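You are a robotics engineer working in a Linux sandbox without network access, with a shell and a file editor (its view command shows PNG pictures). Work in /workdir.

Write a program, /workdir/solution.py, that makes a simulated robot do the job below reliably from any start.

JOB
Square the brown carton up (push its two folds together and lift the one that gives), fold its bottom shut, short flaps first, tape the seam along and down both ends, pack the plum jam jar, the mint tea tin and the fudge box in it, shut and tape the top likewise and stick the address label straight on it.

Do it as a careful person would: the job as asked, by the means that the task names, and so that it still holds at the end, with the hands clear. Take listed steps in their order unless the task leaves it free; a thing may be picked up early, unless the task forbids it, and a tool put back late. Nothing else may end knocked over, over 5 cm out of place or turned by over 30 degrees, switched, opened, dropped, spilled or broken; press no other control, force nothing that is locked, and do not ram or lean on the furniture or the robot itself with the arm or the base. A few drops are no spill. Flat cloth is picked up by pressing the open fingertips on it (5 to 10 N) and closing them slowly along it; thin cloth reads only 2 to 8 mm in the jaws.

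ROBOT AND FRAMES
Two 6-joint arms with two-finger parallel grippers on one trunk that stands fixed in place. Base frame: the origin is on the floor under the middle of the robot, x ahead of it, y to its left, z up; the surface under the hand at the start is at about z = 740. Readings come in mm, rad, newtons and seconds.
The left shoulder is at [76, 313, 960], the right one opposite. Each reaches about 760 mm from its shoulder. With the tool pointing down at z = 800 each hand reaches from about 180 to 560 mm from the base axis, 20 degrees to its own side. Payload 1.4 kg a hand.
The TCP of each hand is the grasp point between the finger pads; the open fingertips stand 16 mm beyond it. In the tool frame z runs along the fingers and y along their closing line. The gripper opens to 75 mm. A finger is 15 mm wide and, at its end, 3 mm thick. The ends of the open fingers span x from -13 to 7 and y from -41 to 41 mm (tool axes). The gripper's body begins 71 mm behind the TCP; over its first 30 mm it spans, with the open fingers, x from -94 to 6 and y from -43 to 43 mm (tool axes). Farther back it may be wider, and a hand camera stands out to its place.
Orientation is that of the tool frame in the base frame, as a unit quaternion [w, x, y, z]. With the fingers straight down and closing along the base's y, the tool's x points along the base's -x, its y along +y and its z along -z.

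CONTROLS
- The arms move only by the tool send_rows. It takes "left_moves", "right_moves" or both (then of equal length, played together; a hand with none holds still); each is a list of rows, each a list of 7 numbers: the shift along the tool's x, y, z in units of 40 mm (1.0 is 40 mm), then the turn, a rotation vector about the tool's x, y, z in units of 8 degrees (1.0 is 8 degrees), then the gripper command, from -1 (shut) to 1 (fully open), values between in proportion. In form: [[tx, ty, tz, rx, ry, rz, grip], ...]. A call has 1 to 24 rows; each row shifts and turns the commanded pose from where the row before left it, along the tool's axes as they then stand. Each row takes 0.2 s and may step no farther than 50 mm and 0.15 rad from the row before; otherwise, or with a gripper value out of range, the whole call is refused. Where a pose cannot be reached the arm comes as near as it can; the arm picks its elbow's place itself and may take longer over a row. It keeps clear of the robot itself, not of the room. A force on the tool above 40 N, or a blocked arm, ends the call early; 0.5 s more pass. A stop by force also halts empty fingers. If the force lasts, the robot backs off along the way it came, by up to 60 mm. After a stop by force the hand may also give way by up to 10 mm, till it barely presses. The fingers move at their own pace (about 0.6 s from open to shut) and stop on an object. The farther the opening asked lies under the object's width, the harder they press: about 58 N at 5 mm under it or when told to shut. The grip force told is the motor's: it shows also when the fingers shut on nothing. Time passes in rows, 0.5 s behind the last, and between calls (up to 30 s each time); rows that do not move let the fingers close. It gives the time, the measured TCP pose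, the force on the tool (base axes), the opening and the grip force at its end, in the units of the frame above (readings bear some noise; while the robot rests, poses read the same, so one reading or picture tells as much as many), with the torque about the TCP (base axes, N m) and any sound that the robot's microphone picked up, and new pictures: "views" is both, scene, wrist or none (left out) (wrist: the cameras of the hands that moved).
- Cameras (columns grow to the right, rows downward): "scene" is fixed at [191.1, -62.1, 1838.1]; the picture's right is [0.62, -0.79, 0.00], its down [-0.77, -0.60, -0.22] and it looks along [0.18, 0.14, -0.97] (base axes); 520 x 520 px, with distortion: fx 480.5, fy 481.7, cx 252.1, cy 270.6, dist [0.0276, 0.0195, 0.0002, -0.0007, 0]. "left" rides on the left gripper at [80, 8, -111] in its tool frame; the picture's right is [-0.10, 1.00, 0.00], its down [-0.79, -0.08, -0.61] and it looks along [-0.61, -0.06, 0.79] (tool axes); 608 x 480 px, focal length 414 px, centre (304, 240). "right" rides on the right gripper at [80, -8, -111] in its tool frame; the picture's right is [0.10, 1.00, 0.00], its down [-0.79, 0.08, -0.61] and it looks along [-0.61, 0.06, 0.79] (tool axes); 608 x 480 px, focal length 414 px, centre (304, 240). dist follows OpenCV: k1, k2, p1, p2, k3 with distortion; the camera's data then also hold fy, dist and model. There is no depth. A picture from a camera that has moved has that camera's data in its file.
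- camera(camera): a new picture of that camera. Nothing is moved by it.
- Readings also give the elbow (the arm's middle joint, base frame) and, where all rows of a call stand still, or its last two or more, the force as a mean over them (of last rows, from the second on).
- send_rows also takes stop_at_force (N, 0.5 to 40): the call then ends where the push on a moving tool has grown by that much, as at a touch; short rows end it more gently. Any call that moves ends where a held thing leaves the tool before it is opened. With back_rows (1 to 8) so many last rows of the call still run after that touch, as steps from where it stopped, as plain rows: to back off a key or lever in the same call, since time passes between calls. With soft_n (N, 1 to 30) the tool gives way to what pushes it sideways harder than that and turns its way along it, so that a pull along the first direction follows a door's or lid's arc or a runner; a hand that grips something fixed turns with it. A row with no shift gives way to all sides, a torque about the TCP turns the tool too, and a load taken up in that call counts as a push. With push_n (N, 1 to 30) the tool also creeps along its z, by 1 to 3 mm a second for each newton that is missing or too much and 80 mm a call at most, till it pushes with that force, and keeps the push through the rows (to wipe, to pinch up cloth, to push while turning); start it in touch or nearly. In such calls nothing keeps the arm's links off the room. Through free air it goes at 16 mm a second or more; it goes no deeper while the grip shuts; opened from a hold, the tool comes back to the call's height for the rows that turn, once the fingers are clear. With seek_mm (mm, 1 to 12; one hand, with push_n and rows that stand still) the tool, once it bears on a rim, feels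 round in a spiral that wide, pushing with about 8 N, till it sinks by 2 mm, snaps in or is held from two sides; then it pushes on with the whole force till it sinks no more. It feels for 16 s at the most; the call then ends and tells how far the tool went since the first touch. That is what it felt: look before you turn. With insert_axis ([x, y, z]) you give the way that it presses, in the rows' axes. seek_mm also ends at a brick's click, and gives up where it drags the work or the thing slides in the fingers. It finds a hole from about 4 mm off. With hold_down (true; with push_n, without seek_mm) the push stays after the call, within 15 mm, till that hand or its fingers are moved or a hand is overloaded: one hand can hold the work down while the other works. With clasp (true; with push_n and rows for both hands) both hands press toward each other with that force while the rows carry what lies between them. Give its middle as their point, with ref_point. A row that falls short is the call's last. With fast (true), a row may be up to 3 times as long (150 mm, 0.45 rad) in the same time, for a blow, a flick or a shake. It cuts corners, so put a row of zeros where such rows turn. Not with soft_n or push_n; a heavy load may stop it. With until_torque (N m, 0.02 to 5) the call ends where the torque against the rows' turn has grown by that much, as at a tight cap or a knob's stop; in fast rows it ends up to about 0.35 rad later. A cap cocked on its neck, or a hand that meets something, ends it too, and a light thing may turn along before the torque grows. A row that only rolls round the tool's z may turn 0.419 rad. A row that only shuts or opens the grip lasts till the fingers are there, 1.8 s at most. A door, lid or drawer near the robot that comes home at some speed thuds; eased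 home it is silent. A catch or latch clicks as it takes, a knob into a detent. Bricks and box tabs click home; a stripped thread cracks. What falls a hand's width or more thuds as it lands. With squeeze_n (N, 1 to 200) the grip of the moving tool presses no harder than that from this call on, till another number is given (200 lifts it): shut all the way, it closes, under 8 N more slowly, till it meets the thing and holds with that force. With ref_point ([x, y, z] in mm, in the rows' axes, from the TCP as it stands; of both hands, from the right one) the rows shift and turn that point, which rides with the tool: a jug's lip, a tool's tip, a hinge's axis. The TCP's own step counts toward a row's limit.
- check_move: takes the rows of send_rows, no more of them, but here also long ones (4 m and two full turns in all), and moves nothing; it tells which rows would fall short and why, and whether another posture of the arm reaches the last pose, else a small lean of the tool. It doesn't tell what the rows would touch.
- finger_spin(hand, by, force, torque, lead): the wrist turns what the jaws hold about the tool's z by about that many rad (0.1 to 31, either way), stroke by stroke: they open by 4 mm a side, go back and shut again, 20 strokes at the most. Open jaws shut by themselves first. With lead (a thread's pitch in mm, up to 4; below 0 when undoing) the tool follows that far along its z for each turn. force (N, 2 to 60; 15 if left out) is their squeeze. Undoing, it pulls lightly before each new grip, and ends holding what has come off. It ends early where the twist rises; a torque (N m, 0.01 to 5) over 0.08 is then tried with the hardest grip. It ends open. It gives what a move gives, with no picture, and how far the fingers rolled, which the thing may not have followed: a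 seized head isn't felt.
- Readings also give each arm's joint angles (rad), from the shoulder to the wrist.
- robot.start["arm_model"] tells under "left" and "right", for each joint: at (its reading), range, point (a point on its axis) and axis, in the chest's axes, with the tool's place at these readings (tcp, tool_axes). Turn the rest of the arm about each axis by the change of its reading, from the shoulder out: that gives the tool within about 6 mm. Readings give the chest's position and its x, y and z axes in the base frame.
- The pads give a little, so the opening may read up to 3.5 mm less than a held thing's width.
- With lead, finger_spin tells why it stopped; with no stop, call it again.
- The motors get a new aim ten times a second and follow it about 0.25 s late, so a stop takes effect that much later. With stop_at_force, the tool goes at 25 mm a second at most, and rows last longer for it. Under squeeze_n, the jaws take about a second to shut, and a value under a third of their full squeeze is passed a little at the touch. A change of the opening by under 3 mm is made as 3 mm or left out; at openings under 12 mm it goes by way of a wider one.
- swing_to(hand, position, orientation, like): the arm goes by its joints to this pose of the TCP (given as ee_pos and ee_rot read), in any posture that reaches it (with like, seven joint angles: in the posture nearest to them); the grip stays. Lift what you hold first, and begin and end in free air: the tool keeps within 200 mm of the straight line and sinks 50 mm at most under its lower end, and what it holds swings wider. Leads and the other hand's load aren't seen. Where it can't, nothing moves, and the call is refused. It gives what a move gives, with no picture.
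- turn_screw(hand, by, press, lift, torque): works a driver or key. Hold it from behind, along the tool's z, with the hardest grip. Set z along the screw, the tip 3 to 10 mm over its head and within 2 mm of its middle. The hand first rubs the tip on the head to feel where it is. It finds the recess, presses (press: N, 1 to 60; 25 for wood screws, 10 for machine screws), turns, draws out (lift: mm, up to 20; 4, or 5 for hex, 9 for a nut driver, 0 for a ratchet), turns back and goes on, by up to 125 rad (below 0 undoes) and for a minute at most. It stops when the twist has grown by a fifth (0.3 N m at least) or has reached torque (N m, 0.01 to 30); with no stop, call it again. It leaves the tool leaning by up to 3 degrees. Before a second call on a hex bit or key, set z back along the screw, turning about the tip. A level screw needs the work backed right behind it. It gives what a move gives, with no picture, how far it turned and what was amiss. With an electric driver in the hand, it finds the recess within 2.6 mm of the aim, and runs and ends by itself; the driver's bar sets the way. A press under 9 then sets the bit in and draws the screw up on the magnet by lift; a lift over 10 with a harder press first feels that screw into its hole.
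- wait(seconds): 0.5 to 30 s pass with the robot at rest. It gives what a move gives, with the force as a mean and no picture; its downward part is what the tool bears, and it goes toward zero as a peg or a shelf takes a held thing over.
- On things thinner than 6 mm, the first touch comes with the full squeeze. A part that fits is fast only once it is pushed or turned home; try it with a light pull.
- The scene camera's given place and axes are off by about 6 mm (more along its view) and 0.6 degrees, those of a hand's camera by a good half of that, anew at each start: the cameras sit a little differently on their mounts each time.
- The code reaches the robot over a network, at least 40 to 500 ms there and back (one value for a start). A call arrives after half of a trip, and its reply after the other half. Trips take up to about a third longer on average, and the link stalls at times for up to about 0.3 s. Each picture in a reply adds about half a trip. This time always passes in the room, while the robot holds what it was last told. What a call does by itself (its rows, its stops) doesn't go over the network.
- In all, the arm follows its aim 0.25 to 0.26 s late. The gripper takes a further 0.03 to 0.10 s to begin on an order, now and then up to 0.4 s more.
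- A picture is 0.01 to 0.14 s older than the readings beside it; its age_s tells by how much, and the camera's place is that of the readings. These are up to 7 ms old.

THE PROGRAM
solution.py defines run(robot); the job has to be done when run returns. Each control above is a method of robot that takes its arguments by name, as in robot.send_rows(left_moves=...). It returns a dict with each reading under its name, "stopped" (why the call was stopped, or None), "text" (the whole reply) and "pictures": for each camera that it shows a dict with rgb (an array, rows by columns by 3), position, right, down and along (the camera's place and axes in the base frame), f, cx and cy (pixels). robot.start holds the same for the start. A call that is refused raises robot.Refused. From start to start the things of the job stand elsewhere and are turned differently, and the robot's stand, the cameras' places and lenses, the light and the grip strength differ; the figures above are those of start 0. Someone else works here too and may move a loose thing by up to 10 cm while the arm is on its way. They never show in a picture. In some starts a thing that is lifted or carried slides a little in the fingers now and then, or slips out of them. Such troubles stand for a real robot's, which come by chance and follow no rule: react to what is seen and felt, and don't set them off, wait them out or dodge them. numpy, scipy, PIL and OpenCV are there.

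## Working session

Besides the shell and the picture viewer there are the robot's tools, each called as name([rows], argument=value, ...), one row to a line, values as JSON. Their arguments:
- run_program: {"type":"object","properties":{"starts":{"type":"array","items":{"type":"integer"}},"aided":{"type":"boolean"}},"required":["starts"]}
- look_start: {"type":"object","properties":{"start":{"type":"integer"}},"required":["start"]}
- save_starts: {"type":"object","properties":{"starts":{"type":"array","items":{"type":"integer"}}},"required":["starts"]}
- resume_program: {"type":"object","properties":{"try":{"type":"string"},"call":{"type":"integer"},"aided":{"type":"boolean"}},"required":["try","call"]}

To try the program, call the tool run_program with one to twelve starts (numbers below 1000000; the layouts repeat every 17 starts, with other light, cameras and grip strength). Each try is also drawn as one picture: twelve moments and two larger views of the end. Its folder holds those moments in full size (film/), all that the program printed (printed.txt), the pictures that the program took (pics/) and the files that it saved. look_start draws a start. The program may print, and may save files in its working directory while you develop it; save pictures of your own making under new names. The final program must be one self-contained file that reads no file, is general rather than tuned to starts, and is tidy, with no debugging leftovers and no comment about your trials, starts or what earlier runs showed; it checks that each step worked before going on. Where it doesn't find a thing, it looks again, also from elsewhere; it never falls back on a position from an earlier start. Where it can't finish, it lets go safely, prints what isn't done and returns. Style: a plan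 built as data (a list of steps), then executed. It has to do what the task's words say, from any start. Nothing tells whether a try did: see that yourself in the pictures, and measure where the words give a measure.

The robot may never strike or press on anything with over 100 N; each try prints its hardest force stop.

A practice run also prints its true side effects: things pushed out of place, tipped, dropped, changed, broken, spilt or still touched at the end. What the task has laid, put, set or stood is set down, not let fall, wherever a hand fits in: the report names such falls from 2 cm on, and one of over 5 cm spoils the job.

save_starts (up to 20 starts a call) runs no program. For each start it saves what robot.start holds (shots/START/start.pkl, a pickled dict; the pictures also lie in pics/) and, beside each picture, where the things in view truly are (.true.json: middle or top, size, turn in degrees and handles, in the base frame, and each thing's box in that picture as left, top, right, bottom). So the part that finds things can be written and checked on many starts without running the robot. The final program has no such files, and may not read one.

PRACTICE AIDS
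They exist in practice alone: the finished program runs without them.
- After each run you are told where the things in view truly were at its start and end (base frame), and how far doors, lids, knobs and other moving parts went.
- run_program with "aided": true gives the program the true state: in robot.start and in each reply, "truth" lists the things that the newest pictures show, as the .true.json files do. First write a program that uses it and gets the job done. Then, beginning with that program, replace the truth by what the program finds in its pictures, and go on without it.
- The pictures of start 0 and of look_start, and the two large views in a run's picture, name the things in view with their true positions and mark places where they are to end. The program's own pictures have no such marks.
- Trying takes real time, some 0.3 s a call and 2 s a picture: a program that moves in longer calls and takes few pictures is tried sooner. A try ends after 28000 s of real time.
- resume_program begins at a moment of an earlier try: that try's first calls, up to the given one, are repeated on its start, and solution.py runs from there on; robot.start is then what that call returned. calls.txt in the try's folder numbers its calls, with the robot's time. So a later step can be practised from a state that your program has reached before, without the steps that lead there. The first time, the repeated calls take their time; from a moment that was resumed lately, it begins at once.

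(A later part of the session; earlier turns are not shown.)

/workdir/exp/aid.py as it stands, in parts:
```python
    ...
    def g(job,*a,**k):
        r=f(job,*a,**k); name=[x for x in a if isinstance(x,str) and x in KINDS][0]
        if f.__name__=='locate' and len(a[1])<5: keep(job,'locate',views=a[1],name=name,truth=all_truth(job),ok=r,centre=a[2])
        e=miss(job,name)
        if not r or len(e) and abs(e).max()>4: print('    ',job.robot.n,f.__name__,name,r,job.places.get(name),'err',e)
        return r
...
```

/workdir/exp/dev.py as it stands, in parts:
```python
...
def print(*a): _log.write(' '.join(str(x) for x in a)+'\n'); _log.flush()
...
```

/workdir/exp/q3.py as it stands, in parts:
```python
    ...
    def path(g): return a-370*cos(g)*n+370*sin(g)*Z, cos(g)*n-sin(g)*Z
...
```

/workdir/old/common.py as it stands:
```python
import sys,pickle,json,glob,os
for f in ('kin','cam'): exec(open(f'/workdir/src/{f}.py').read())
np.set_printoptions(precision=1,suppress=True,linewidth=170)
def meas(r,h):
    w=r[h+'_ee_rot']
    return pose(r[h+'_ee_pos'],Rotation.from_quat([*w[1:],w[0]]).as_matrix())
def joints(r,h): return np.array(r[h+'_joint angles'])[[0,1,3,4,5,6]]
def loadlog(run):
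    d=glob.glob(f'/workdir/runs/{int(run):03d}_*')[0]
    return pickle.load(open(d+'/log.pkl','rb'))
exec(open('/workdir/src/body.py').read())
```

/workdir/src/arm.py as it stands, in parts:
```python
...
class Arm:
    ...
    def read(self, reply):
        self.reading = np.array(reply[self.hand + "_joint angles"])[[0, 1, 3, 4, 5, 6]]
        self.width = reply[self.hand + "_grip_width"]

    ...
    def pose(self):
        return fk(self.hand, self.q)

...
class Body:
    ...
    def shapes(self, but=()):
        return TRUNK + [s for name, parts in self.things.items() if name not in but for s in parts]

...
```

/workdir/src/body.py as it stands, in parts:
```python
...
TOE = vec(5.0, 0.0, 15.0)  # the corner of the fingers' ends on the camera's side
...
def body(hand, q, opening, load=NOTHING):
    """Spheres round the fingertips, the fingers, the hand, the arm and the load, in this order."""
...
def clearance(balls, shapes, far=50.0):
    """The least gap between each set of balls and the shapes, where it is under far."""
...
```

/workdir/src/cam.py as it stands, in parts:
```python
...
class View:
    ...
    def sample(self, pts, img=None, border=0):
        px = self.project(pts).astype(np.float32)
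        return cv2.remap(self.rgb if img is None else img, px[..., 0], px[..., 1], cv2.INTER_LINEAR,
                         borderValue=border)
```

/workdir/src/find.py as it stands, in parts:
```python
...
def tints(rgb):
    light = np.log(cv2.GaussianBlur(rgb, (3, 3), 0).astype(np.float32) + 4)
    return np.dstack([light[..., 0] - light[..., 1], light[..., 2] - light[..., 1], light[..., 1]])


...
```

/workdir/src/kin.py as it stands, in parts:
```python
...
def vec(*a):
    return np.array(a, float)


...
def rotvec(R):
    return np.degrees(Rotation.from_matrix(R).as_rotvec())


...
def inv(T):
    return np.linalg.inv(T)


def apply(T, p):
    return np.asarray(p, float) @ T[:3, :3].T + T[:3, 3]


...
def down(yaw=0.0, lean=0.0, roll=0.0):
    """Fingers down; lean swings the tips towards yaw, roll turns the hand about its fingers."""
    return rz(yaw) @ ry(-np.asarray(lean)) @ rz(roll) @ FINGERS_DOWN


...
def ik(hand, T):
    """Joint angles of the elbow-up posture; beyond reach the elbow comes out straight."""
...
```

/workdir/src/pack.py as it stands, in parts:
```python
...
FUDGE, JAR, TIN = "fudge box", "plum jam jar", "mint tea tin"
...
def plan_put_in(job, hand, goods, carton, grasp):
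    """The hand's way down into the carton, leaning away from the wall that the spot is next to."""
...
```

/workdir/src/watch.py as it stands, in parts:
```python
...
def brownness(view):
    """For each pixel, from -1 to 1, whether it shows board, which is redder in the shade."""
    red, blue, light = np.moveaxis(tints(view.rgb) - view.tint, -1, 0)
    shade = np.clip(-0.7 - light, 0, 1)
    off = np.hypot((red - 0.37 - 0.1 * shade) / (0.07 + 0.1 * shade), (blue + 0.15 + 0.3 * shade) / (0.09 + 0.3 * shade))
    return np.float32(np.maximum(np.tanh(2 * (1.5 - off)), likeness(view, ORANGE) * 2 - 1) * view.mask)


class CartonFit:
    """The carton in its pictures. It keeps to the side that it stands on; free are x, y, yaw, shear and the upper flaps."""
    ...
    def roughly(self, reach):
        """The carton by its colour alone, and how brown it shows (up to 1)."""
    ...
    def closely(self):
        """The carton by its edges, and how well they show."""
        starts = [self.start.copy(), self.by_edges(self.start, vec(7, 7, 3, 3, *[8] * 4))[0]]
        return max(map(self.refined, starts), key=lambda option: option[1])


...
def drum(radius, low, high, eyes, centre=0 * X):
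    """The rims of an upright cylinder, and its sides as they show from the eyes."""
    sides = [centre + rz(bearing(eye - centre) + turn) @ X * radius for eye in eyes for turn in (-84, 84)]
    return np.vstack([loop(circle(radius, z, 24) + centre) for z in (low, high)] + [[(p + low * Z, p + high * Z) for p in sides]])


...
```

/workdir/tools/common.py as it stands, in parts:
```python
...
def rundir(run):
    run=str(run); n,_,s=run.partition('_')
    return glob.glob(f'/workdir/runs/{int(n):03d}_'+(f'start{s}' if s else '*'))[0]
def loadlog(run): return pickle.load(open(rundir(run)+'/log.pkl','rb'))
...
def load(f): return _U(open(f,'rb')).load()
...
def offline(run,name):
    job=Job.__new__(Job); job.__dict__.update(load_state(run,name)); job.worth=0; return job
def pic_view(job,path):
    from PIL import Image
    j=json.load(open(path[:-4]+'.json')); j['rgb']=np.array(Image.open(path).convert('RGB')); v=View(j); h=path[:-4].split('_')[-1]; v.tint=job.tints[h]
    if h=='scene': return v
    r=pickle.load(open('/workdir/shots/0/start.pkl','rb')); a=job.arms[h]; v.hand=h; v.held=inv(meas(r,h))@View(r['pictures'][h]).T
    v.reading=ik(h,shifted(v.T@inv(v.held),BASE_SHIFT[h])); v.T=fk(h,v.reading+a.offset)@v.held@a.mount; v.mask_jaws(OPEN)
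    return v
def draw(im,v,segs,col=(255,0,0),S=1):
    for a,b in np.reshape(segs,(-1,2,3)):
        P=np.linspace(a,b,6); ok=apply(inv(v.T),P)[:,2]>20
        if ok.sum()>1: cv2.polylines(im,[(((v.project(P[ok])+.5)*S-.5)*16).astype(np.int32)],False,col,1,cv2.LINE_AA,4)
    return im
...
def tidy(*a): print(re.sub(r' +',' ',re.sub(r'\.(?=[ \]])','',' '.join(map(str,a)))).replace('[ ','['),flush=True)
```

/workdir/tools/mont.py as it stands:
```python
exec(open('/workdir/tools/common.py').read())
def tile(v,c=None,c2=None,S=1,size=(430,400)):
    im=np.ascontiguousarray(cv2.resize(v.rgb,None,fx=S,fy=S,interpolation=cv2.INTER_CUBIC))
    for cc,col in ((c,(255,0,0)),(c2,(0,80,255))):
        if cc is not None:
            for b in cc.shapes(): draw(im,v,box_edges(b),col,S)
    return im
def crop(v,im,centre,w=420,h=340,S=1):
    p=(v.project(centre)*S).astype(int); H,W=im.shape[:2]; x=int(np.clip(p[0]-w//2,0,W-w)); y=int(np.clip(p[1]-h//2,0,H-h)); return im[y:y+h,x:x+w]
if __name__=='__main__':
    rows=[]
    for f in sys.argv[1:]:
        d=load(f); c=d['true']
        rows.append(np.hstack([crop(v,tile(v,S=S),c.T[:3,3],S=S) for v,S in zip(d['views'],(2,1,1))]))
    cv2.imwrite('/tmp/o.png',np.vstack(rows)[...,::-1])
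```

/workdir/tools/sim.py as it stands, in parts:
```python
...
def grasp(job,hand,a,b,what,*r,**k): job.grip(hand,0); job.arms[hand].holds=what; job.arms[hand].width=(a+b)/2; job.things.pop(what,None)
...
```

```bash
cd /workdir && ls runs/096_start125; grep -n -i -E "slip|left the tool|thud" runs/09[1-7]*/out.txt | cut -c1-190 | head -40; cat exp/dev.py
```

```text
calls.txt
data
film
film.png
log.pkl
out.txt
pics
printed.txt
solution.py
state_1.pkl
state_10.pkl
state_11.pkl
state_12.pkl
state_14.pkl
state_15.pkl
state_16.pkl
state_17.pkl
state_2.pkl
state_4.pkl
state_5.pkl
state_6.pkl
state_7.pkl
state_8.pkl
state_9.pkl
trace.txt
runs/091_start106/out.txt:34:  STOP 171 stopped in row 4 (left hand): the held thing left the tool; the commanded pose is now the measured one
runs/091_start106/out.txt:103:  STOP 451 stopped in row 4 (left hand): the held thing left the tool; the commanded pose is now the measured one
runs/091_start107/out.txt:31:  STOP 146 stopped in row 4 (left hand): the held thing left the tool; the commanded pose is now the measured one
runs/091_start112/out.txt:36:  STOP 157 stopped in row 4 (left hand): the held thing left the tool; the commanded pose is now the measured one
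runs/091_start112/out.txt:100:  STOP 424 stopped in row 4 (left hand): the held thing left the tool; the commanded pose is now the measured one
runs/096_start119/out.txt:32:  STOP 233 stopped in row 4 (left hand): the held thing left the tool; the commanded pose is now the measured one
runs/096_start121/out.txt:28:  STOP 187 stopped in row 4 (left hand): the held thing left the tool; the commanded pose is now the measured one
runs/096_start122/out.txt:25:  STOP 173 stopped in row 4 (left hand): the held thing left the tool; the commanded pose is now the measured one
runs/096_start124/out.txt:25:  STOP 175 stopped in row 4 (left hand): the held thing left the tool; the commanded pose is now the measured one
runs/096_start125/out.txt:26:  STOP 196 stopped in row 3 (left hand): the held thing left the tool; the commanded pose is now the measured one
runs/096_start125/out.txt:54:  STOP 396 stopped in row 10 (left hand): the held thing left the tool; the commanded pose is now the measured one
runs/096_start125/out.txt:55:trouble as I pack the fudge box: the plum jam jar slipped out of the fingers
runs/096_start128/out.txt:26:  STOP 187 stopped in row 4 (left hand): the held thing left the tool; the commanded pose is now the measured one
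runs/097_start138/out.txt:28:  STOP 186 stopped in row 4 (left hand): the held thing left the tool; the commanded pose is now the measured one
runs/097_start140/out.txt:79:  STOP 532 stopped in row 4 (right hand): the held thing left the tool; the commanded pose is now the measured one
runs/097_start144/out.txt:29:  STOP 212 stopped in row 4 (left hand): the held thing left the tool; the commanded pose is now the measured one
runs/097_start144/out.txt:93:  STOP 604 stopped in row 4 (left hand): the held thing left the tool; the commanded pose is now the measured one
runs/097_start144/out.txt:97:  STOP 624 stopped in row 4 (right hand): the held thing left the tool; the commanded pose is now the measured one
runs/097_start146/out.txt:26:  STOP 186 stopped in row 3 (right hand): the held thing left the tool; the commanded pose is now the measured one
runs/097_start152/out.txt:28:  STOP 186 stopped in row 4 (left hand): the held thing left the tool; the commanded pose is now the measured one

# ================================================================ development only
import pickle, json, os, time, traceback
np.set_printoptions(precision=1,suppress=True,linewidth=170)
_log=open('out.txt','w')
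def print(*a): _log.write(' '.join(str(x) for x in a)+'\n'); _log.flush()
RESUME=None
_tr=open('trace.txt','w')
class Spy:
    def __init__(s,robot,n): s.robot=robot; s.start=robot.start; s.n=n; s.log=[]; s.Refused=robot.Refused; s.last=robot.start
    def __getattr__(s,name):
        def f(**kw):
            r=getattr(s.robot,name)(**kw); s.n+=1; s.last=r
            s.log.append(dict(n=s.n,name=name,r={k:v for k,v in r.items() if k!='pictures'}))
            if 'left_joint angles' in r and s.job:
                import sys; fr=sys._getframe(1)
                while fr.f_code.co_name in('call','move','grip','grasp','ease','<dictcomp>'): fr=fr.f_back
                o=f'{s.n} {fr.f_code.co_name}:{fr.f_lineno} t{r["time_s"]:.0f}'
                for h,a in s.job.arms.items():
                    a.read(r)
                    if h+'_moves' in kw or kw.get('hand')==h or name=='wait': o+=f' {h[0]} {apply(a.pose,TOE)} F{a.effort(TOE)} w{a.width:.0f}'
                s.log[-1]['order']={h:(ik(h,a.command),a.heading.copy(),ik(h,a.aim)-a.offset) for h,a in s.job.arms.items()}
                _tr.write(' '.join(o.split())+'\n'); _tr.flush()
            if r.get('stopped'): print('  STOP',s.n,r['stopped'][:150])
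            for l in r.get('text','').split('\n')[1:]:
                if ':' not in l[:50] and l.strip() or 'sound' in l or 'heard' in l and not re.fullmatch('heard: (rip,? ?)+',l.strip()): print('  NOTE',s.n,l[:150])
            return r
        return f
class _P(pickle.Pickler):
    def reducer_override(s,o):
        if isinstance(o,type) and globals().get(o.__name__) is o and o.__module__==Spy.__module__: return (_cls,(o.__name__,))
        return NotImplemented
    def persistent_id(s,o): return '_cls' if o is _cls else None
def _cls(n): return globals()[n]
class _U(pickle.Unpickler):
    def persistent_load(s,p): return _cls
def mark(job,name):
    d=dict(job.__dict__); d.pop('robot'); d.pop('left',0); d['views']=d['views'] if name=='1' else []; d['_base']=dict(BASE_SHIFT)
    with open(f'state_{name}.pkl','wb') as f: _P(f).dump((job.robot.n,d))
    print('== mark',name,'call',job.robot.n,'t',[e['r']['time_s'] for e in [{'r':{'time_s':0}}]+job.robot.log if 'time_s' in e['r']][-1],'real %.0f'%(time.time()-_t0))
def _rundir(run):
    import glob
    n,_,s=str(run).partition('_')
    return glob.glob(f'/workdir/runs/{int(n):03d}_'+(f'start{s}' if s else '*'))[0]
def load_state(run,name):
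    return _U(open(_rundir(run)+f'/state_{name}.pkl','rb')).load()
def call_time(run,name):
    return float(re.search(r'== mark %s call \d+ t (\S+)'%name,open(_rundir(run)+'/out.txt').read())[1])
_t0=time.time()
def show(job,*hs):
    for h in hs or HANDS:
        a=job.arms[h]; print('  ',job.robot.n,h[0],'tip',a.tip,'e',a.pose[:3,3]-a.aim[:3,3],rotvec(a.pose[:3,:3]@a.aim[:3,:3].T),'F',a.effort(),'w',a.width)
def truth(job,cam='scene'):
    return {t['name']:t for t in job.call('camera',camera=cam).get('truth',[])}
def angles(t):
    o=[]
    for n,e in t.items():
        if n=='brown carton': o.append('C%s y%s t%s'%([int(x) for x in e['centre']],e['yaw'],e['tilt']))
        elif n.startswith('brown carton') and 'now' in e and (abs(e['now'])>3 or 'wall' in n) and n[13:]!='back wall': o.append(''.join(w[0] for w in n.split()[2:])+'=%d'%e['now'])
    print('     A',' '.join(sorted(o)))
def run(robot):
    job=JOB(robot); job.robot=Spy(robot,0); job.robot.job=job
    if RESUME:
        job.robot.n,d=load_state(*min(RESUME,key=lambda r:abs(call_time(*r)-robot.start['time_s']))); job.__dict__.update(d); BASE_SHIFT.update(d['_base'])
        for n,g in getattr(job,'goods',{}).items(): g.opening=g.size[1]+19
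    try: main(job)
    except Exception: print(traceback.format_exc()[-900:])
    finally: pickle.dump(job.robot.log,open('log.pkl','wb'))
JOB=Body
def step(f,job,*a):
    try: return f(job,*a)
    except Failed as e:
        if not globals().get('DRY'): raise
        print('# dry',f.__name__,e)
```

```bash
cd /workdir && ls runs/096_start125/data runs/097_start144/data | tr '\n' ' '; sed -n 48,75p runs/096_start125/out.txt | cut -c1-200; grep -n "" runs/097_start144/out.txt | sed -n 52,125p | cut -c1-170
```

```text
runs/096_start125/data: 0057_carton.pkl 0057_survey.pkl 0079_carton.pkl 0105_carton.pkl 0130_carton.pkl 0153_carton.pkl 0173_carton.pkl 0189_carton.pkl 0207_carton.pkl 0223_carton.pkl 0246_carton.pkl 0263_carton.pkl 0269_locate.pkl 0300_gunheld.pkl 0334_carton.pkl 0363_carton.pkl 0381_carton.pkl 0387_locate.pkl 0405_carton.pkl 0411_locate.pkl 0418_locate.pkl 0422_locate.pkl 0425_locate.pkl 0427_locate.pkl 0434_locate.pkl 0438_locate.pkl 0441_locate.pkl 0443_locate.pkl 0450_locate.pkl 0454_locate.pkl 0457_locate.pkl 0459_locate.pkl 0467_carton.pkl 0473_locate.pkl 0480_locate.pkl 0484_locate.pkl 0487_locate.pkl 0489_locate.pkl 0496_locate.pkl 0500_locate.pkl 0503_locate.pkl 0505_locate.pkl 0512_locate.pkl 0516_locate.pkl 0519_locate.pkl 0521_locate.pkl 0529_carton.pkl 0535_locate.pkl 0542_locate.pkl 0546_locate.pkl 0549_locate.pkl 0551_locate.pkl 0558_locate.pkl 0562_locate.pkl 0565_locate.pkl 0567_locate.pkl 0574_locate.pkl 0578_locate.pkl 0581_locate.pkl 0583_locate.pkl 0591_carton.pkl 0597_locate.pkl  runs/097_start144/data: 0057_carton.pkl 0057_survey.pkl 0072_carton.pkl 0098_carton.pkl 0123_carton.pkl 0145_carton.pkl 0169_carton.pkl 0189_carton.pkl 0205_carton.pkl 0223_carton.pkl 0239_carton.pkl 0262_carton.pkl 0278_carton.pkl 0284_locate.pkl 0315_gunheld.pkl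 0348_carton.pkl 0377_carton.pkl 0395_carton.pkl 0401_locate.pkl 0415_goodsheld.pkl 0426_carton.pkl 0431_goodsheld.pkl 0442_carton.pkl 0447_goodsheld.pkl 0466_carton.pkl 0472_locate.pkl 0487_goodsheld.pkl 0506_carton.pkl 0512_locate.pkl 0519_locate.pkl 0526_locate.pkl 0533_locate.pkl 0541_carton.pkl 0547_locate.pkl 0562_goodsheld.pkl 0581_carton.pkl 0597_carton.pkl 0615_carton.pkl 0634_carton.pkl 0650_carton.pkl 0673_carton.pkl 0689_carton.pkl 0695_locate.pkl 0714_gunheld.pkl 0747_lost.pkl 0752_lost.pkl 0768_locate.pkl == mark 16 call 363 t 806.3 real 1138
-- 16 turn the carton open end up
     381 [450 50 796] y-12 sh91 [-1 2 3 2] | err 5 0° sh0 fl[-2 2 3 1]
== mark 17 call 381 t 846.1 real 1187
-- 17 spread flaps that lean in
-- 18 pack the fudge box
  STOP 396 stopped in row 10 (left hand): the held thing left the tool; the commanded pose is now the measured one
trouble as I pack the fudge box: the plum jam jar slipped out of the fingers
     405 [450 48 796] y-12 sh91 [0 3 1 2] | err 4 0° sh1 fl[-1 3 0 1]
     413 see_near plum jam jar False [513.4 403.7  -0. ] err [ -4.6 120.7  -0. ]
     418 locate plum jam jar False [513.4 403.7  -0. ] err [ -4.6 120.7  -0. ]
     422 locate plum jam jar False [513.4 403.7  -0. ] err [ -4.6 120.7  -0. ]
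     425 locate plum jam jar False [513.4 403.7  -0. ] err [ -4.6 120.7  -0. ]
     427 locate plum jam jar True [541.5 470.9  -0. ] err [ 23.5 187.9  -0. ]
     429 see_near plum jam jar False [541.5 470.9  -0. ] err [ 23.5 187.9  -0. ]
     434 locate plum jam jar False [541.5 470.9  -0. ] err [ 23.5 187.9  -0. ]
     438 locate plum jam jar False [541.5 470.9  -0. ] err [ 23.5 187.9  -0. ]
     441 locate plum jam jar False [541.5 470.9  -0. ] err [ 23.5 187.9  -0. ]
     443 locate plum jam jar True [540.5 471.3   0. ] err [ 22.5 188.3  -0. ]
     445 see_near plum jam jar False [540.5 471.3   0. ] err [ 22.5 188.3  -0. ]
     450 locate plum jam jar False [540.5 471.3   0. ] err [ 22.5 188.3  -0. ]
     454 locate plum jam jar False [540.5 471.3   0. ] err [ 22.5 188.3  -0. ]
     457 locate plum jam jar False [540.5 471.3   0. ] err [ 22.5 188.3  -0. ]
     459 locate plum jam jar True [541.8 471.5   0. ] err [ 23.8 188.5  -0. ]
trouble as I pack the fudge box: the plum jam jar does not stay in its place
     467 [450 50 796] y-12 sh91 [-1 3 3 2] | err 5 0° sh1 fl[-2 3 3 1]
     475 see_near plum jam jar False [541.8 471.5   0. ] err [ 23.8 188.5  -0. ]
     480 locate plum jam jar False [541.8 471.5   0. ] err [ 23.8 188.5  -0. ]
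52:== mark 16 call 377 t 1048.2 real 1491
53:-- 16 turn the carton open end up
54:     395 [435 70 795] y-13 sh91 [0 1 0 1]
55:== mark 17 call 395 t 1096.0 real 1554
56:-- 17 spread flaps that lean in
57:-- 18 pack the fudge box
58:     held [3.4 0.6 1.4] err [-1.8 -0.6 -2.8] tilt 16 16 w 43.5
59:trouble as I pack the fudge box: the fudge box met something on its way into the carton
60:     426 [435 70 795] y-12 sh90 [0 0 1 0]
61:     held [ 1.7 -1.3  0.2] err [-1.7 -1.  -1.1] tilt 15 15 w 43.4
62:trouble as I pack the fudge box: the fudge box met something on its way into the carton
63:     442 [435 70 795] y-12 sh90 [0 0 1 1] | err 4 0° sh-0 fl[0 0 0 1]
64:     held [-0.2  0.2 -0.4] err [-2.3 -0.9 -1.2] tilt 15 16 w 43.4
65:     466 [435 70 795] y-13 sh91 [ 1 0 -1 1]
66:       fudge box [  6.4   2.5 -27.6] tilt 0
67:== mark 19 call 466 t 1244.2 real 1776
68:-- 19 pack the plum jam jar
69:     472 locate plum jam jar True [610.6 450.5   0. ] err [-5.4  0.5 -0. ]
70:     474 see_near plum jam jar True [601.1 449.8  -0. ] err [-14.9  -0.2  -0. ]
71:     476 see_near plum jam jar True [602.2 450.1  -0. ] err [-13.8   0.1  -0. ]
72:     held [11.6  1.8 -1.4] err [ 1.  -4.  -1.9] tilt 14 14 w 49.0
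73:     506 [439 69 795] y-14 sh91 [ 1 0 -1 1]
74:       plum jam jar [ 84.4  42.6 -13.6] tilt 0
75:== mark 20 call 506 t 1320.2 real 1873
76:-- 20 pack the mint tea tin
77:     512 locate mint tea tin True [579.3 354.3  -0. ] err [-3.7  4.3 -0. ]
78:     514 see_near mint tea tin False [579.3 354.3  -0. ] err [-3.7  4.3 -0. ]
79:     521 see_near mint tea tin False [579.2 354.    0. ] err [-3.8  4.  -0. ]
80:     528 see_near mint tea tin False [579.3 353.9   0. ] err [-3.7  3.9 -0. ]
81:trouble as I pack the mint tea tin: the mint tea tin does not stay in its place
82:     541 [439 69 795] y-14 sh91 [1 0 0 1]
83:     547 locate mint tea tin True [579.2 354.1   0. ] err [-3.8  4.1 -0. ]
84:     549 see_near mint tea tin True [577.8 353.7   0. ] err [-5.2  3.7 -0. ]
85:     held [ 1.3 -1.6  0.5] err [ 0.4  1.1 -7.1] tilt 9 8 w 50.2
86:     581 [442 66 795] y-12 sh91 [ 1 0 -1 0]
87:       mint tea tin [ 84.4 -28.5 -12.6] tilt 0
88:== mark 21 call 581 t 1464.7 real 2047
89:-- 21 fold the top's near short flap
90:     597 [442 66 795] y-12 sh90 [ 1 1 1 56]
91:== mark 22 call 597 t 1506.3 real 2100
92:-- 22 crease the top's near short flap
93:  STOP 604 stopped in row 4 (left hand): the held thing left the tool; the commanded pose is now the measured one
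94:     615 [445 66 795] y-12 sh91 [ 1 1 0 91] | err 4 0° sh0 fl[0 1 0 3]
95:== mark 23 call 615 t 1545.8 real 2149
96:-- 23 fold the top's far short flap
97:  STOP 624 stopped in row 4 (right hand): the held thing left the tool; the commanded pose is now the measured one
98:     634 [445 66 795] y-12 sh91 [ 0 33 0 91] | err 4 0° sh0 fl[0 1 0 3]
99:     650 [445 66 795] y-12 sh91 [ 1 57 0 91] | err 4 0° sh0 fl[0 1 0 3]
100:== mark 24 call 650 t 1631.0 real 2255
101:-- 24 fold the top's first long flap
102:     673 [446 66 795] y-12 sh90 [-1 87 47 91]
103:== mark 25 call 673 t 1692.6 real 2345
104:-- 25 fold the top's second long flap
105:     689 [446 66 795] y-12 sh90 [40 86 47 97] | err 4 1° sh-0 fl[0 0 0 9]
106:== mark 26 call 689 t 1736.6 real 2398
107:-- 26 bring the top within the tape gun's reach
108:-- 27 tape the top
109:     gun [0. 0. 0.] err [-0.1 -1.9 -3.2]
110:  NOTE 739 heard: snap
111:trouble as I look at the work: the carton does not stand as it should
112:trouble as I look at the work: the carton does not stand as it should
113:GAVE UP I cannot see how the work stands
114:trouble as I put the tape gun back: no room or reach for the hands
```

```bash
cd /workdir && cat > /tmp/a.py <<'E'
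exec(open('/workdir/tools/mont.py').read().split("if __name__")[0])
rows=[]
d=load('runs/097_start144/data/0747_lost.pkl'); e=d['expected']; print(e.T[:3,3],e.flaps,e.shear,[v.hand for v in d['views']])
for n,t in d['truth'].items():
    if 'carton' in n and ('now' in t or n=='brown carton'): print(n,t['centre'],t.get('now'),t.get('tilt'))
    if 'gun' in n or 'tape' in n: print(n,t['centre'],t.get('yaw'),t.get('tilt'))
V=d['views'][-3:]
rows.append(np.hstack([crop(v,tile(v,e,S=S),e.T[:3,3],S=S) for v in V for S in [1+(v.hand is None)]]))
d=load('runs/096_start125/data/0418_locate.pkl'); t=d['truth'][JAR]; print(t['centre'],t['yaw'],t['tilt'])
rows.append(np.hstack([crop(v,np.ascontiguousarray(cv2.resize(v.rgb,None,fx=S,fy=S)),vec(*t['centre']),S=S) for v,S in zip(d['views'],(1,1,2))]))
cv2.imwrite('/tmp/o.png',np.vstack(rows)[...,::-1])
E
python3 /tmp/a.py
```

```text
[445.7  66.4 794.6] [90.  86.4 90.  97.2 90.  86.9 90.  99.1] 90.11425251738378 ['left', 'left', None, 'left', 'left']
brown carton [464.0, 143.0, 792.0] None 90
blue tape gun [298.0, -404.0, 1068.0] -88.0 60
brown carton left top flap [376.0, 84.0, 839.0] 90.0 None
brown carton left wall [339.0, 92.0, 792.0] 89.6 None
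brown carton front top flap [456.0, 106.0, 843.0] 90.3 None
brown carton back top flap [440.0, 30.0, 843.0] 90.3 None
brown carton right top flap [520.0, 52.0, 839.0] 90.0 None
brown carton back bottom flap [440.0, 30.0, 742.0] 90.0 None
brown carton right bottom flap [520.0, 52.0, 745.0] 89.7 None
brown carton back wall [432.0, -7.0, 792.0] 90.4 None
brown carton right wall [557.0, 43.0, 792.0] 89.6 None
[518.0, 283.0, 767.0] -169.0 90
```

View /tmp/o.png

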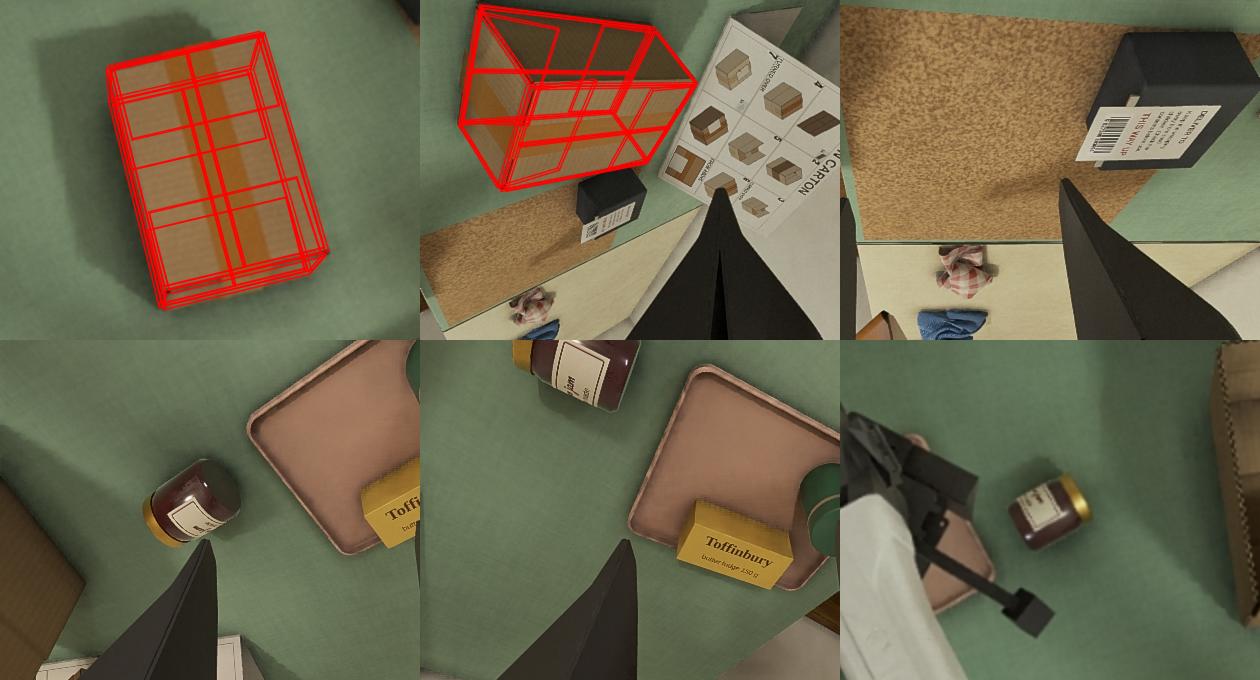

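```bash
cd /workdir && cat > /tmp/a.py <<'E'
exec(open('/workdir/tools/mont.py').read().split("if __name__")[0])
d=load('runs/097_start144/data/0747_lost.pkl'); e=d['expected']
V=d['views'][2:4]
for reach in (30,70,140):
    c,s=CartonFit(V,e).roughly(reach); print(reach,c.T[:3,3],round(s,2))
print(CartonFit(V,e).closely()[1])
ims=[]
for v in V:
    S=1+(v.hand is None)
    b=np.dstack([np.uint8((brownness(v)+1)*127)]*3)
    ims+=[crop(v,cv2.resize(x,None,fx=S,fy=S),e.T[:3,3],S=S) for x in (v.rgb,b)]
    t=tints(v.rgb)-v.tint
    for nm,p in (('top',(0,45,53)),('tape',(0,10,53)),('side',(0,78,0)),('end',(-113,45,0))):
        print(v.hand,nm,np.round(v.sample(apply(e.T,[[p]]),t)[0,0].astype(float),2).tolist())
cv2.imwrite('/tmp/o.png',np.hstack(ims)[...,::-1])
E
python3 /tmp/a.py; cat tools/ev_carton.py
```

```text
30 [444.6  67.8 794.6] 0.72
70 [444.6  67.6 794.6] 0.72
140 [ 350.2 -289.5  794.6] 0.92
0.2877800100049661
None top [0.36, -0.14, -0.05]
None tape [0.58, -0.67, -0.29]
None side [0.32, -0.14, -0.71]
None end [0.36, -0.11, -0.2]
left top [0.35, -0.14, -0.02]
left tape [0.52, -0.44, -0.17]
left side [0.34, -0.19, -0.59]
left end [0.36, -0.17, -0.21]
exec(open('/workdir/tools/mont.py').read().split("if __name__")[0])
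from multiprocessing import Pool
def scene_E(run):
    f=f'/tmp/E_{run}.pkl'
    if not os.path.exists(f):
        job=offline(run,'2'); d=load(glob.glob(rundir(run)+'/data/*survey.pkl')[0]); job.things.pop('carton')
        pickle.dump(scene_error(job,d['views'][-1]),open(f,'wb'))
    return pickle.load(open(f,'rb'))
def record(f):
    d=load(f); run=re.search(r'runs/0*(\d+)_start(\d+)',f); d['views'][0].T=scene_E(run[1]+'_'+run[2])@d['views'][0].T; return d
def one(f):
    d=record(f); c=d['true']; t=time.time(); V=[v for v in d['views'] if v.hand!='right' or not d['holds']]; r,sh=CartonFit(V[:3],d['expected']).roughly(30); e,s=CartonFit(V,d['expected'],r).closely()
    dp=e.T[:3,3]-c.T[:3,3]; dr=rotvec(e.T[:3,:3]@c.T[:3,:3].T); df=(e.flaps-c.flaps)[:4]
    return f,d['step'],dp,dr,e.shear-c.shear,df,s,sh,e,c
if __name__=='__main__':
    F=[f for f in sorted(glob.glob(sys.argv[1])) if os.path.exists(os.path.dirname(f)+'/../state_2.pkl')]
    for r in {re.search(r'runs/0*(\d+)_start(\d+)',f).expand(r'\1_\2') for f in F}: scene_E(r)
    R=Pool(2).map(one,F); pickle.dump([r[:8] for r in R],open('/tmp/R.pkl','wb'))
    for f,st,dp,dr,ds,df,s,t,e,c in R:
        if norm(dp)>4 or norm(dr)>2 or abs(ds)>3 or abs(df).max()>7: print(f[14:17],f[23:27],st[-24:].ljust(24),dp,dr,'%.0f'%ds,e.flaps[:4].astype(int),c.flaps[:4].astype(int),'%.2f'%s)
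    print(len(R),'pos',np.percentile([norm(r[2]) for r in R],(50,90,100)),'rot',np.percentile([norm(r[3]) for r in R],(50,90,100)),'score',np.percentile([100*r[6] for r in R],(0,10,50,100)),'share',np.percentile([100*r[7] for r in R],(0,10,50)))
```

```bash
cd /workdir && ls runs/097_start144/pics | wc -l; ls runs/097_start144/pics | sed -n '300,310p' | tr '\n' ' '; grep -E "^(47[0-9]|51[2-5]) " runs/097_start144/calls.txt | cut -c1-80; head -3 runs/097_start144/calls.txt | cut -c1-100; du -sh runs; df -h /workdir | tail -1
```

```text
434
570_left.png 571_scene.json 571_scene.png 573_left.json 573_left.png 575_left.json 575_left.png 577_left.json 577_left.png 578_scene.json 578_scene.png 470 1258.4 s send_rows
471 1258.8 s camera
472 1259.5 s camera
473 1262.8 s send_rows
474 1263.2 s camera
475 1264.8 s send_rows
476 1265.3 s camera
477 1267.2 s send_rows
478 1268.8 s send_rows
479 1270.4 s send_rows
512 1336.1 s camera
513 1339.4 s send_rows
514 1339.8 s camera
515 1342.9 s send_rows
1 0.9 s swing_to
2 2.1 s swing_to
3 4.8 s send_rows
11G	runs
/dev/vda        252G   14G   68G  17% /
```

```bash
cd /workdir && cat > /tmp/a.py <<'E'
exec(open('/workdir/tools/mont.py').read().split("if __name__")[0])
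job=offline('97_144','19'); L={e['n']:e['r'] for e in loadlog('97_144')}
ims=[]
for n,name in ((471,JAR),(474,JAR),(514,TIN),(511,TIN)):
    v=pic_view(job,f'runs/097_start144/pics/{n:03d}_left.png'); t=[x for x in L[n].get('truth',[]) if x['name']==name][0]; c=vec(*t['centre']); S=2
    im=np.ascontiguousarray(cv2.resize(v.rgb,None,fx=S,fy=S,interpolation=cv2.INTER_CUBIC)); F=pose((c[0]-4,c[1]+1,744)); eye=[apply(inv(F),v.T[:3,3])]
    E=np.vstack([drum(24.5,57,68,eye),drum(27,2,50,eye)]) if name==JAR else drum(25.5,0,70,eye)
    draw(im,v,apply(F,E),S=S); ims.append(crop(v,im,c,S=S,w=400,h=460)); print(t['size'],c)
cv2.imwrite('/tmp/o.png',np.hstack(ims)[...,::-1])
E
python3 /tmp/a.py
```

```text
Traceback (most recent call last):
  File "/tmp/a.py", line 5, in <module>
    v=pic_view(job,f'runs/097_start144/pics/{n:03d}_left.png'); t=[x for x in L[n].get('truth',[]) if x['name']==name][0]; c=vec(*t['centre']); S=2
  File "<string>", line 25, in pic_view
FileNotFoundError: [Errno 2] No such file or directory: 'runs/097_start144/pics/471_left.json'
```

```bash
cd /workdir && ls runs/097_start144/pics | grep png | sed 's/.png//' | awk -F_ '$1>460 && $1<525' | tr '\n' ' '; python3 - <<'E'
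exec(open('/workdir/tools/common.py').read())
print([e['n'] for e in loadlog('97_144') if e['name']=='camera' and 460<e['n']<525])
E
```

```text
468_scene 469_right 471_right 473_left 475_right 484_scene 485_right 487_right 489_left 491_right 505_scene 506_left 507_right 509_left 511_right 514_left 516_left 517_scene 519_left 521_left [461, 462, 464, 466, 469, 471, 472, 474, 476, 484, 486, 500, 501, 502, 504, 506, 509, 511, 512, 514, 516, 518, 519, 521, 523]
```

```bash
cd /workdir && cat >> tools/common.py <<'E'
def run_pics(run):
    """call number -> (picture path, reply)"""
    P=sorted([p for p in glob.glob(rundir(run)+'/pics/*.png') if int(os.path.basename(p).split('_')[0])>0],key=lambda p:int(os.path.basename(p).split('_')[0]))
    C=[e for e in loadlog(run) if e['name']=='camera']
    assert len(P)==len(C),(len(P),len(C))
    return {e['n']:(p,e['r']) for e,p in zip(C,P)}
E
sed -i "s|L={e\['n'\]:e\['r'\] for e in loadlog('97_144')}|L=run_pics('97_144')|; s|f'runs/097_start144/pics/{n:03d}_left.png'|L[n][0]|; s|L\[n\].get|L[n][1].get|" /tmp/a.py && python3 /tmp/a.py
```

```text
[54.0, 54.0, 68.0] [616. 450. 778.]
[54.0, 54.0, 68.0] [616. 450. 778.]
[51.0, 51.0, 70.0] [583. 350. 779.]
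[51.0, 51.0, 70.0] [583. 350. 779.]
```

View /tmp/o.png

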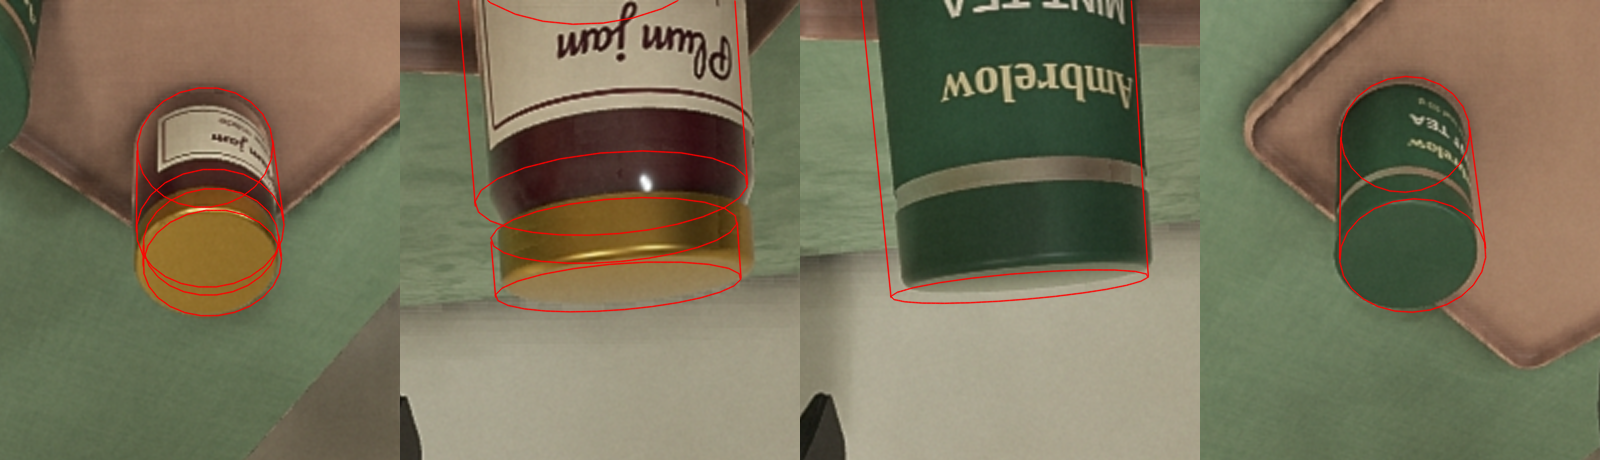

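```bash
cd /workdir && grep -A14 -e "-- 18" runs/097_start152/out.txt | cut -c1-150 | head -24; grep -h -E "held|fudge box \[|jar \[|tin \[|met some" runs/09[167]_*/out.txt | grep -v STOP | cut -c1-110; cat src/body.py | sed -n 60,140p
```

```text
-- 18 pack the fudge box
     held [-2.1  1.7  2.3] err [ 0.2 -2.2 -2.7] tilt 19 18 w 43.3
trouble as I pack the fudge box: no room or reach for the left hand
     397 [443 44 794] y-13 sh90 [1 0 0 1]
trouble as I pack the fudge box: no room or reach for the left hand
trouble as I pack the fudge box: no room or reach for the left hand
trouble as I pack the fudge box: no room or reach for the left hand
GAVE UP no room or reach for the left hand
     414 see_near gun True [ 360.7 -598.3   35.7] err [5.7 4.7 0.7]
     416 see_near gun True [ 361.4 -597.7   35.8] err [6.4 5.3 0.8]
     held fudge box [-5.5 -2.4 -1. ] tilt 14 w 43.3
       fudge box [  2.2  -0.1 -25.5] tilt 0
     held plum jam jar [ 0.8 -3.4 -2.6] tilt 14 w 53.3
       fudge box [  2.    0.1 -25.5] tilt 0
       plum jam jar [ 82.   38.1 -11.2] tilt 0
     held mint tea tin [ 3.  -1.2 -1.4] tilt 6 w 50.0
       fudge box [  2.1  -0.8 -25.4] tilt 0
       plum jam jar [ 82.5  37.3 -11. ] tilt 0
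       mint tea tin [ 85.7 -38.9 -10. ] tilt 0
     held fudge box [-1.7  1.3  0.6] tilt 15 w 43.4
       fudge box [  5.1   3.6 -25.4] tilt 0
     held plum jam jar [-16.7   1.6   0.5] tilt 14 w 52.5
trouble as I pack the plum jam jar: the plum jam jar met something on its way into the carton
       fudge box [  5.1   3.6 -25.4] tilt 0
     held plum jam jar [-18.1   2.   -1.5] tilt 16 w 51.7
       fudge box [  2.9  -3.4 -25.3] tilt 0
       plum jam jar [ 66.6  44.  -11. ] tilt 0
     held mint tea tin [-7.7  3.7  0.3] tilt 10 w 50.3
       fudge box [  2.6  -2.8 -25.3] tilt 0
       plum jam jar [ 68.6  48.2 -11.1] tilt 0
       mint tea tin [ 80.  -28.5 -10. ] tilt 0
     held fudge box [ 1.3 -1.5 -1.4] tilt 16 w 43.6
       fudge box [  7.    0.8 -25.4] tilt 0
     held plum jam jar [ 1.  -2.1 -3.7] tilt 14 w 52.8
       fudge box [  7.    0.6 -25.3] tilt 0
       plum jam jar [ 77.3  41.3 -11.4] tilt 0
     held mint tea tin [-5.3 -1.3 -5.4] tilt 8 w 49.8
       fudge box [  7.2   0.8 -25.3] tilt 0
       plum jam jar [ 77.2  42.3 -11.5] tilt 0
       mint tea tin [ 81.2 -32.9 -10.5] tilt 0
     held [1.5 2.  3.7] err [-0.  -2.3 -1.3] tilt 15 15 w 43.2
       fudge box [  5.9  -1.5 -28.3] tilt 0
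     held [-1.8 -0.1  2.1] err [-1.8 -0.4 -1.4] tilt 14 16 w 53.0
       plum jam jar [ 79.1  34.1 -14.3] tilt 0
     held [2.2 1.3 5.7] err [ 0.3 -0.9 -5.3] tilt 8 10 w 50.0
       mint tea tin [ 84.7 -37.5 -13.3] tilt 0
     held [3.4 0.6 1.4] err [-1.8 -0.6 -2.8] tilt 16 16 w 43.5
trouble as I pack the fudge box: the fudge box met something on its way into the carton
     held [ 1.7 -1.3  0.2] err [-1.7 -1.  -1.1] tilt 15 15 w 43.4
trouble as I pack the fudge box: the fudge box met something on its way into the carton
     held [-0.2  0.2 -0.4] err [-2.3 -0.9 -1.2] tilt 15 16 w 43.4
       fudge box [  6.4   2.5 -27.6] tilt 0
     held [11.6  1.8 -1.4] err [ 1.  -4.  -1.9] tilt 14 14 w 49.0
       plum jam jar [ 84.4  42.6 -13.6] tilt 0
     held [ 1.3 -1.6  0.5] err [ 0.4  1.1 -7.1] tilt 9 8 w 50.2
       mint tea tin [ 84.4 -28.5 -12.6] tilt 0
     held [2.3 1.7 2.9] err [-1.  -1.4 -1.6] tilt 15 15 w 42.9
       fudge box [  6.6   0.2 -31.3] tilt 0
     held [ 6.2  4.2 -2.8] err [-0.5 -4.6 -1.1] tilt 15 14 w 52.9
       plum jam jar [ 80.1  39.6 -17.3] tilt 0
     held [-0.9 -0.4 -3.8] err [-0.8 -0.1 -1.3] tilt 8 8 w 50.0
       mint tea tin [ 84.  -36.1 -16.3] tilt 0
     held [-2.1  1.7  2.3] err [ 0.2 -2.2 -2.7] tilt 19 18 w 43.3
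    T, p, a = chain(hand, q)
    p, a = np.moveaxis(p, -2, 0), np.moveaxis(a, -2, 0)
    ahead = -SIDE[hand] * a[4]
    pts = [p[4] + ahead * 50, p[4] + ahead * 72, (p[3] + p[4]) / 2, p[3] + a[3] * 15, p[3] - a[3] * 15]
    pts += [p[3] + (p[2] - p[3]) * s for s in (0.15, 0.32, 0.5, 0.7, 0.85, 1.0)]
    pts += [p[2] + (p[1] - p[2]) * s for s in (0.3, 0.6, 1.0)] + [p[0] - 40 * Z]
    pts = np.stack(pts, -2)
    links = np.concatenate([pts, np.broadcast_to(LINK_RADII[:, None], pts.shape[:-1] + (1,))], -1)
    return np.concatenate([placed(T, hand_balls(opening)), links, placed(T, load)], -2)


def bulky(balls):
    """The robot keeps its arms' links farther from each other than they need to be."""
    return balls + np.interp(balls[..., 3:], (20, 30, 38, 42), (4, 10, 12, 28)) * vec(0, 0, 0, 1)


class Box:
    def __init__(self, T, size):
        self.T, self.half = T, np.asarray(size, float) / 2

    def bounds(self):
        return self.T[:3, 3] + np.outer((-1, 1), np.abs(self.T[:3, :3]) @ self.half)

    def beyond(self, points):
        return np.abs(self.T[:3, :3].T @ (points - self.T[:3, 3:])) - self.half[:, None]

    def distances(self, balls):
        """The gap to each ball; here the balls stand in columns."""
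        d = self.beyond(balls[:3])
        return np.sqrt(np.sum(np.maximum(d, 0) ** 2, 0)) + np.minimum(d.max(0), 0) - balls[3]

    def crossings(self, start, d):
        return np.sort([(-self.half - start) / d, (self.half - start) / d], 0)

    def hides(self, points, eye):
        d = (eye - points) @ self.T[:3, :3] + 1e-9
        near, far = self.crossings(apply(inv(self.T), points), d)
        return np.maximum(near.max(-1), 3 / norm(d)) < np.minimum(far.min(-1), 1)


class Cylinder(Box):
    def beyond(self, points):
        x, y, z = self.T[:3, :3].T @ (points - self.T[:3, 3:])
        return np.array([np.hypot(x, y), np.abs(z)]) - self.half[1:, None]

    def crossings(self, start, d):
        p, v = start[:, :2], d[:, :2]
        middle = -np.sum(p * v, 1) / np.sum(v * v, 1)
        width = np.sqrt(np.maximum((self.half[0] - 1) ** 2 - norm(p + middle[:, None] * v) ** 2, 0)) / norm(v)
        return np.stack([(middle - width, middle + width), super().crossings(start, d)[..., 2]], -1)


class Balls:
    def __init__(self, balls):
        self.balls = balls

    def bounds(self):
        return np.min(self.balls[:, :3] - self.balls[:, 3:], 0), np.max(self.balls[:, :3] + self.balls[:, 3:], 0)

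    def distances(self, balls):
        gaps = cdist(self.balls[:, :3], balls[:3].T)
        gaps -= self.balls[:, 3:]
        return gaps.min(0) - balls[3]

    def hides(self, points, eye):
        d, centres = unit(points - eye), self.balls[:, :3] - eye
        depth = np.clip(d @ centres.T, 0, norm(points - eye)[:, None] - 3)
        return (norm(centres - depth[..., None] * d[:, None]) < self.balls[:, 3]).any(-1)


class Mount(Box):
    """A part that carries the arms; their thick roots do not count against it."""

    def distances(self, balls):
        return super().distances(balls) + 500 * (balls[3] >= 40)


def standing(T, size, foot=TABLE):
    """A box that stands where T does."""
    return Box(pose((T[0, 3], T[1, 3], foot + size[2] / 2), T[:3, :3]), size)
```

```bash
cd /workdir && awk '$1>=415 && $1<=458' runs/097_start144/trace.txt | cut -c1-110; cat > /tmp/a.py <<'E'
exec(open('/workdir/tools/common.py').read())
for run,n in (('97_144','19'),('97_140','19'),('97_146','19')):
    job=offline(run,n); g=job.goods[FUDGE]; c=job.carton
    tidy(run,c.T[:3,3],c.flaps[:4],apply(g.grasp,TOE),rotvec(g.grasp[:3,:3]@down(0,15).T))
    for gr in (g.grasp,g.grasps[0]):
        path=plan_put_in(job,'left',g,c,gr); q=ik('left',path); B=body('left',q,52)
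        for k in range(1,6): tidy('  ',k,apply(inv(c.T),apply(path[k],TOE)),[int(clearance(B[k],[s])) for s in c.shapes()[:8]])
E
python3 /tmp/a.py
```

```text
415 travel:707 t1140 r [ 305.9 -347.8 1086.3] F[ 0.2 -0.2 -0.1] w0
416 put_in:2002 t1143 l [489.3 56.1 936.4] F[-0.6 0.4 0.7] w44
417 put_in:2002 t1144 l [486.5 56.9 916.4] F[ 1. -0.3 -0.8] w44
418 put_in:2002 t1146 l [488.4 55. 897.7] F[ 0.6 -0.1 -0.6] w44
419 put_in:2004 t1148 l [483.8 58.9 865.4] F[ 1.1 -0.4 -2.3] w44
420 put_in:2004 t1150 l [474.9 58.1 844.6] F[ 4.4 -1.3 -8.1] w44
421 put_in:2006 t1154 l [489.2 59.4 965.4] F[-1.2 -0.2 1.3] w43
422 travel:707 t1158 l [ 301.5 356.6 1078.9] F[-3.6 -0.4 3.6] w44
425 travel:707 t1162 r [ 340.7 -97.9 1017.6] F[-0.3 -0. 0.6] w75
427 travel:707 t1169 l [487.3 63.9 970.7] F[ 0.6 -0.9 -0.1] w43
429 travel:707 t1172 r [ 405.6 -55.7 1028.6] F[0.2 0.5 0. ] w75
431 travel:707 t1176 r [ 305.4 -347.6 1082. ] F[-2.1 -0.2 2.2] w0
432 put_in:2002 t1178 l [488.2 62.6 938.3] F[-0.1 -0.4 -0.1] w43
433 put_in:2002 t1180 l [486.7 61. 910.6] F[-1.1 0.3 1.2] w43
434 put_in:2002 t1182 l [487.5 59.3 895.4] F[ 0.4 -0.2 -0. ] w43
435 put_in:2004 t1184 l [481.3 59.2 864.3] F[ 1.3 -0.2 -2.3] w43
436 put_in:2004 t1186 l [470.4 59.3 843.4] F[ 4.8 -1.6 -8.9] w43
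437 put_in:2006 t1190 l [484.4 57.3 965.2] F[-0.5 0.3 0.6] w43
438 travel:707 t1193 l [ 300.3 355. 1081. ] F[-1.2 0.1 1.1] w43
441 travel:707 t1197 r [ 340.5 -94.1 1020.9] F[ 0.4 0.1 -0.5] w75
443 travel:707 t1204 l [482.8 57.3 967.8] F[-0.6 0.6 0.1] w43
445 travel:707 t1208 r [ 401.4 -66.2 1025.5] F[ 0.9 1.8 -1.9] w75
447 travel:707 t1211 r [ 303.5 -349.4 1084.7] F[ 1.3 0.2 -1.2] w0
448 put_in:2002 t1213 l [483.3 55.8 937.5] F[ 1. -0. -1.1] w43
449 put_in:2002 t1215 l [484.7 57.3 915.3] F[ 0.4 0. -0.8] w43
450 put_in:2002 t1216 l [484.8 59.2 894.6] F[0.2 0.2 0.2] w43
451 put_in:2004 t1218 l [485.7 62.9 856.3] F[-1. 0.1 1.6] w43
452 put_in:2004 t1221 l [477.6 65.1 823.5] F[-0. -0.6 -0.1] w43
453 put_in:2004 t1223 l [469.4 65.9 792.2] F[-0.4 -0.1 0.5] w43
454 put_in:2004 t1225 l [468.1 65.4 757.9] F[ 1. -0.7 -2.3] w43
455 release:658 t1226 l [468.6 65.2 758.2] F[ 0.8 -0.6 -2.3] w43
456 release:659 t1228 l [468.1 64.9 755.2] F[-0.2 -0. -0.5] w52
457 release:660 t1231 l [490.6 62.1 965.4] F[-0.7 -0.4 1.8] w52
458 swing:676 t1232 l [488.9 60.6 966.7] F[-0.8 0. 1.4] w52
97_144 [435.2 70 794.6] [1.2 0.8 -1.2 1 ] [28.7 0.5 9.8] [-0 -7.1 0 ]
 1 [52.2 0.5 100.3] [50, 50, 50, 50, 32, 42, 34, 20]
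 2 [49.8 0.5 64.5] [47, 50, 46, 50, 22, 36, 25, 0]
 3 [40.5 0.5 28.2] [35, 50, 34, 43, 23, 9, 24, 0]
 4 [33.7 0.5 -1.8] [27, 38, 26, 29, 23, 3, 23, 1]
 5 [31.7 0.5 -36.8] [24, 11, 23, 1, 24, 6, 23, 0]
 1 [43.2 0 100.2] [50, 50, 50, 50, 32, 47, 35, 35]
 2 [40.8 0 64.6] [47, 50, 47, 50, 22, 35, 25, 8]
 3 [31.6 0 29.4] [35, 50, 35, 50, 22, 4, 24, 0]
 4 [25 0 0.4] [28, 32, 28, 45, 23, 0, 24, 4]
 5 [23 0 -34.6] [23, 5, 23, 14, 23, 3, 24, 3]
97_140 [440.6 66.7 795.3] [2.4 0.2 0.1 1.2] [32.3 -2 7.8] [-0 -8.2 0 ]Traceback (most recent call last):
  File "/tmp/a.py", line 6, in <module>
    path=plan_put_in(job,'left',g,c,gr); q=ik('left',path); B=body('left',q,52)
  File "<string>", line 1919, in plan_put_in
  File "<string>", line 760, in best
Failed: no room or reach for the left hand
```

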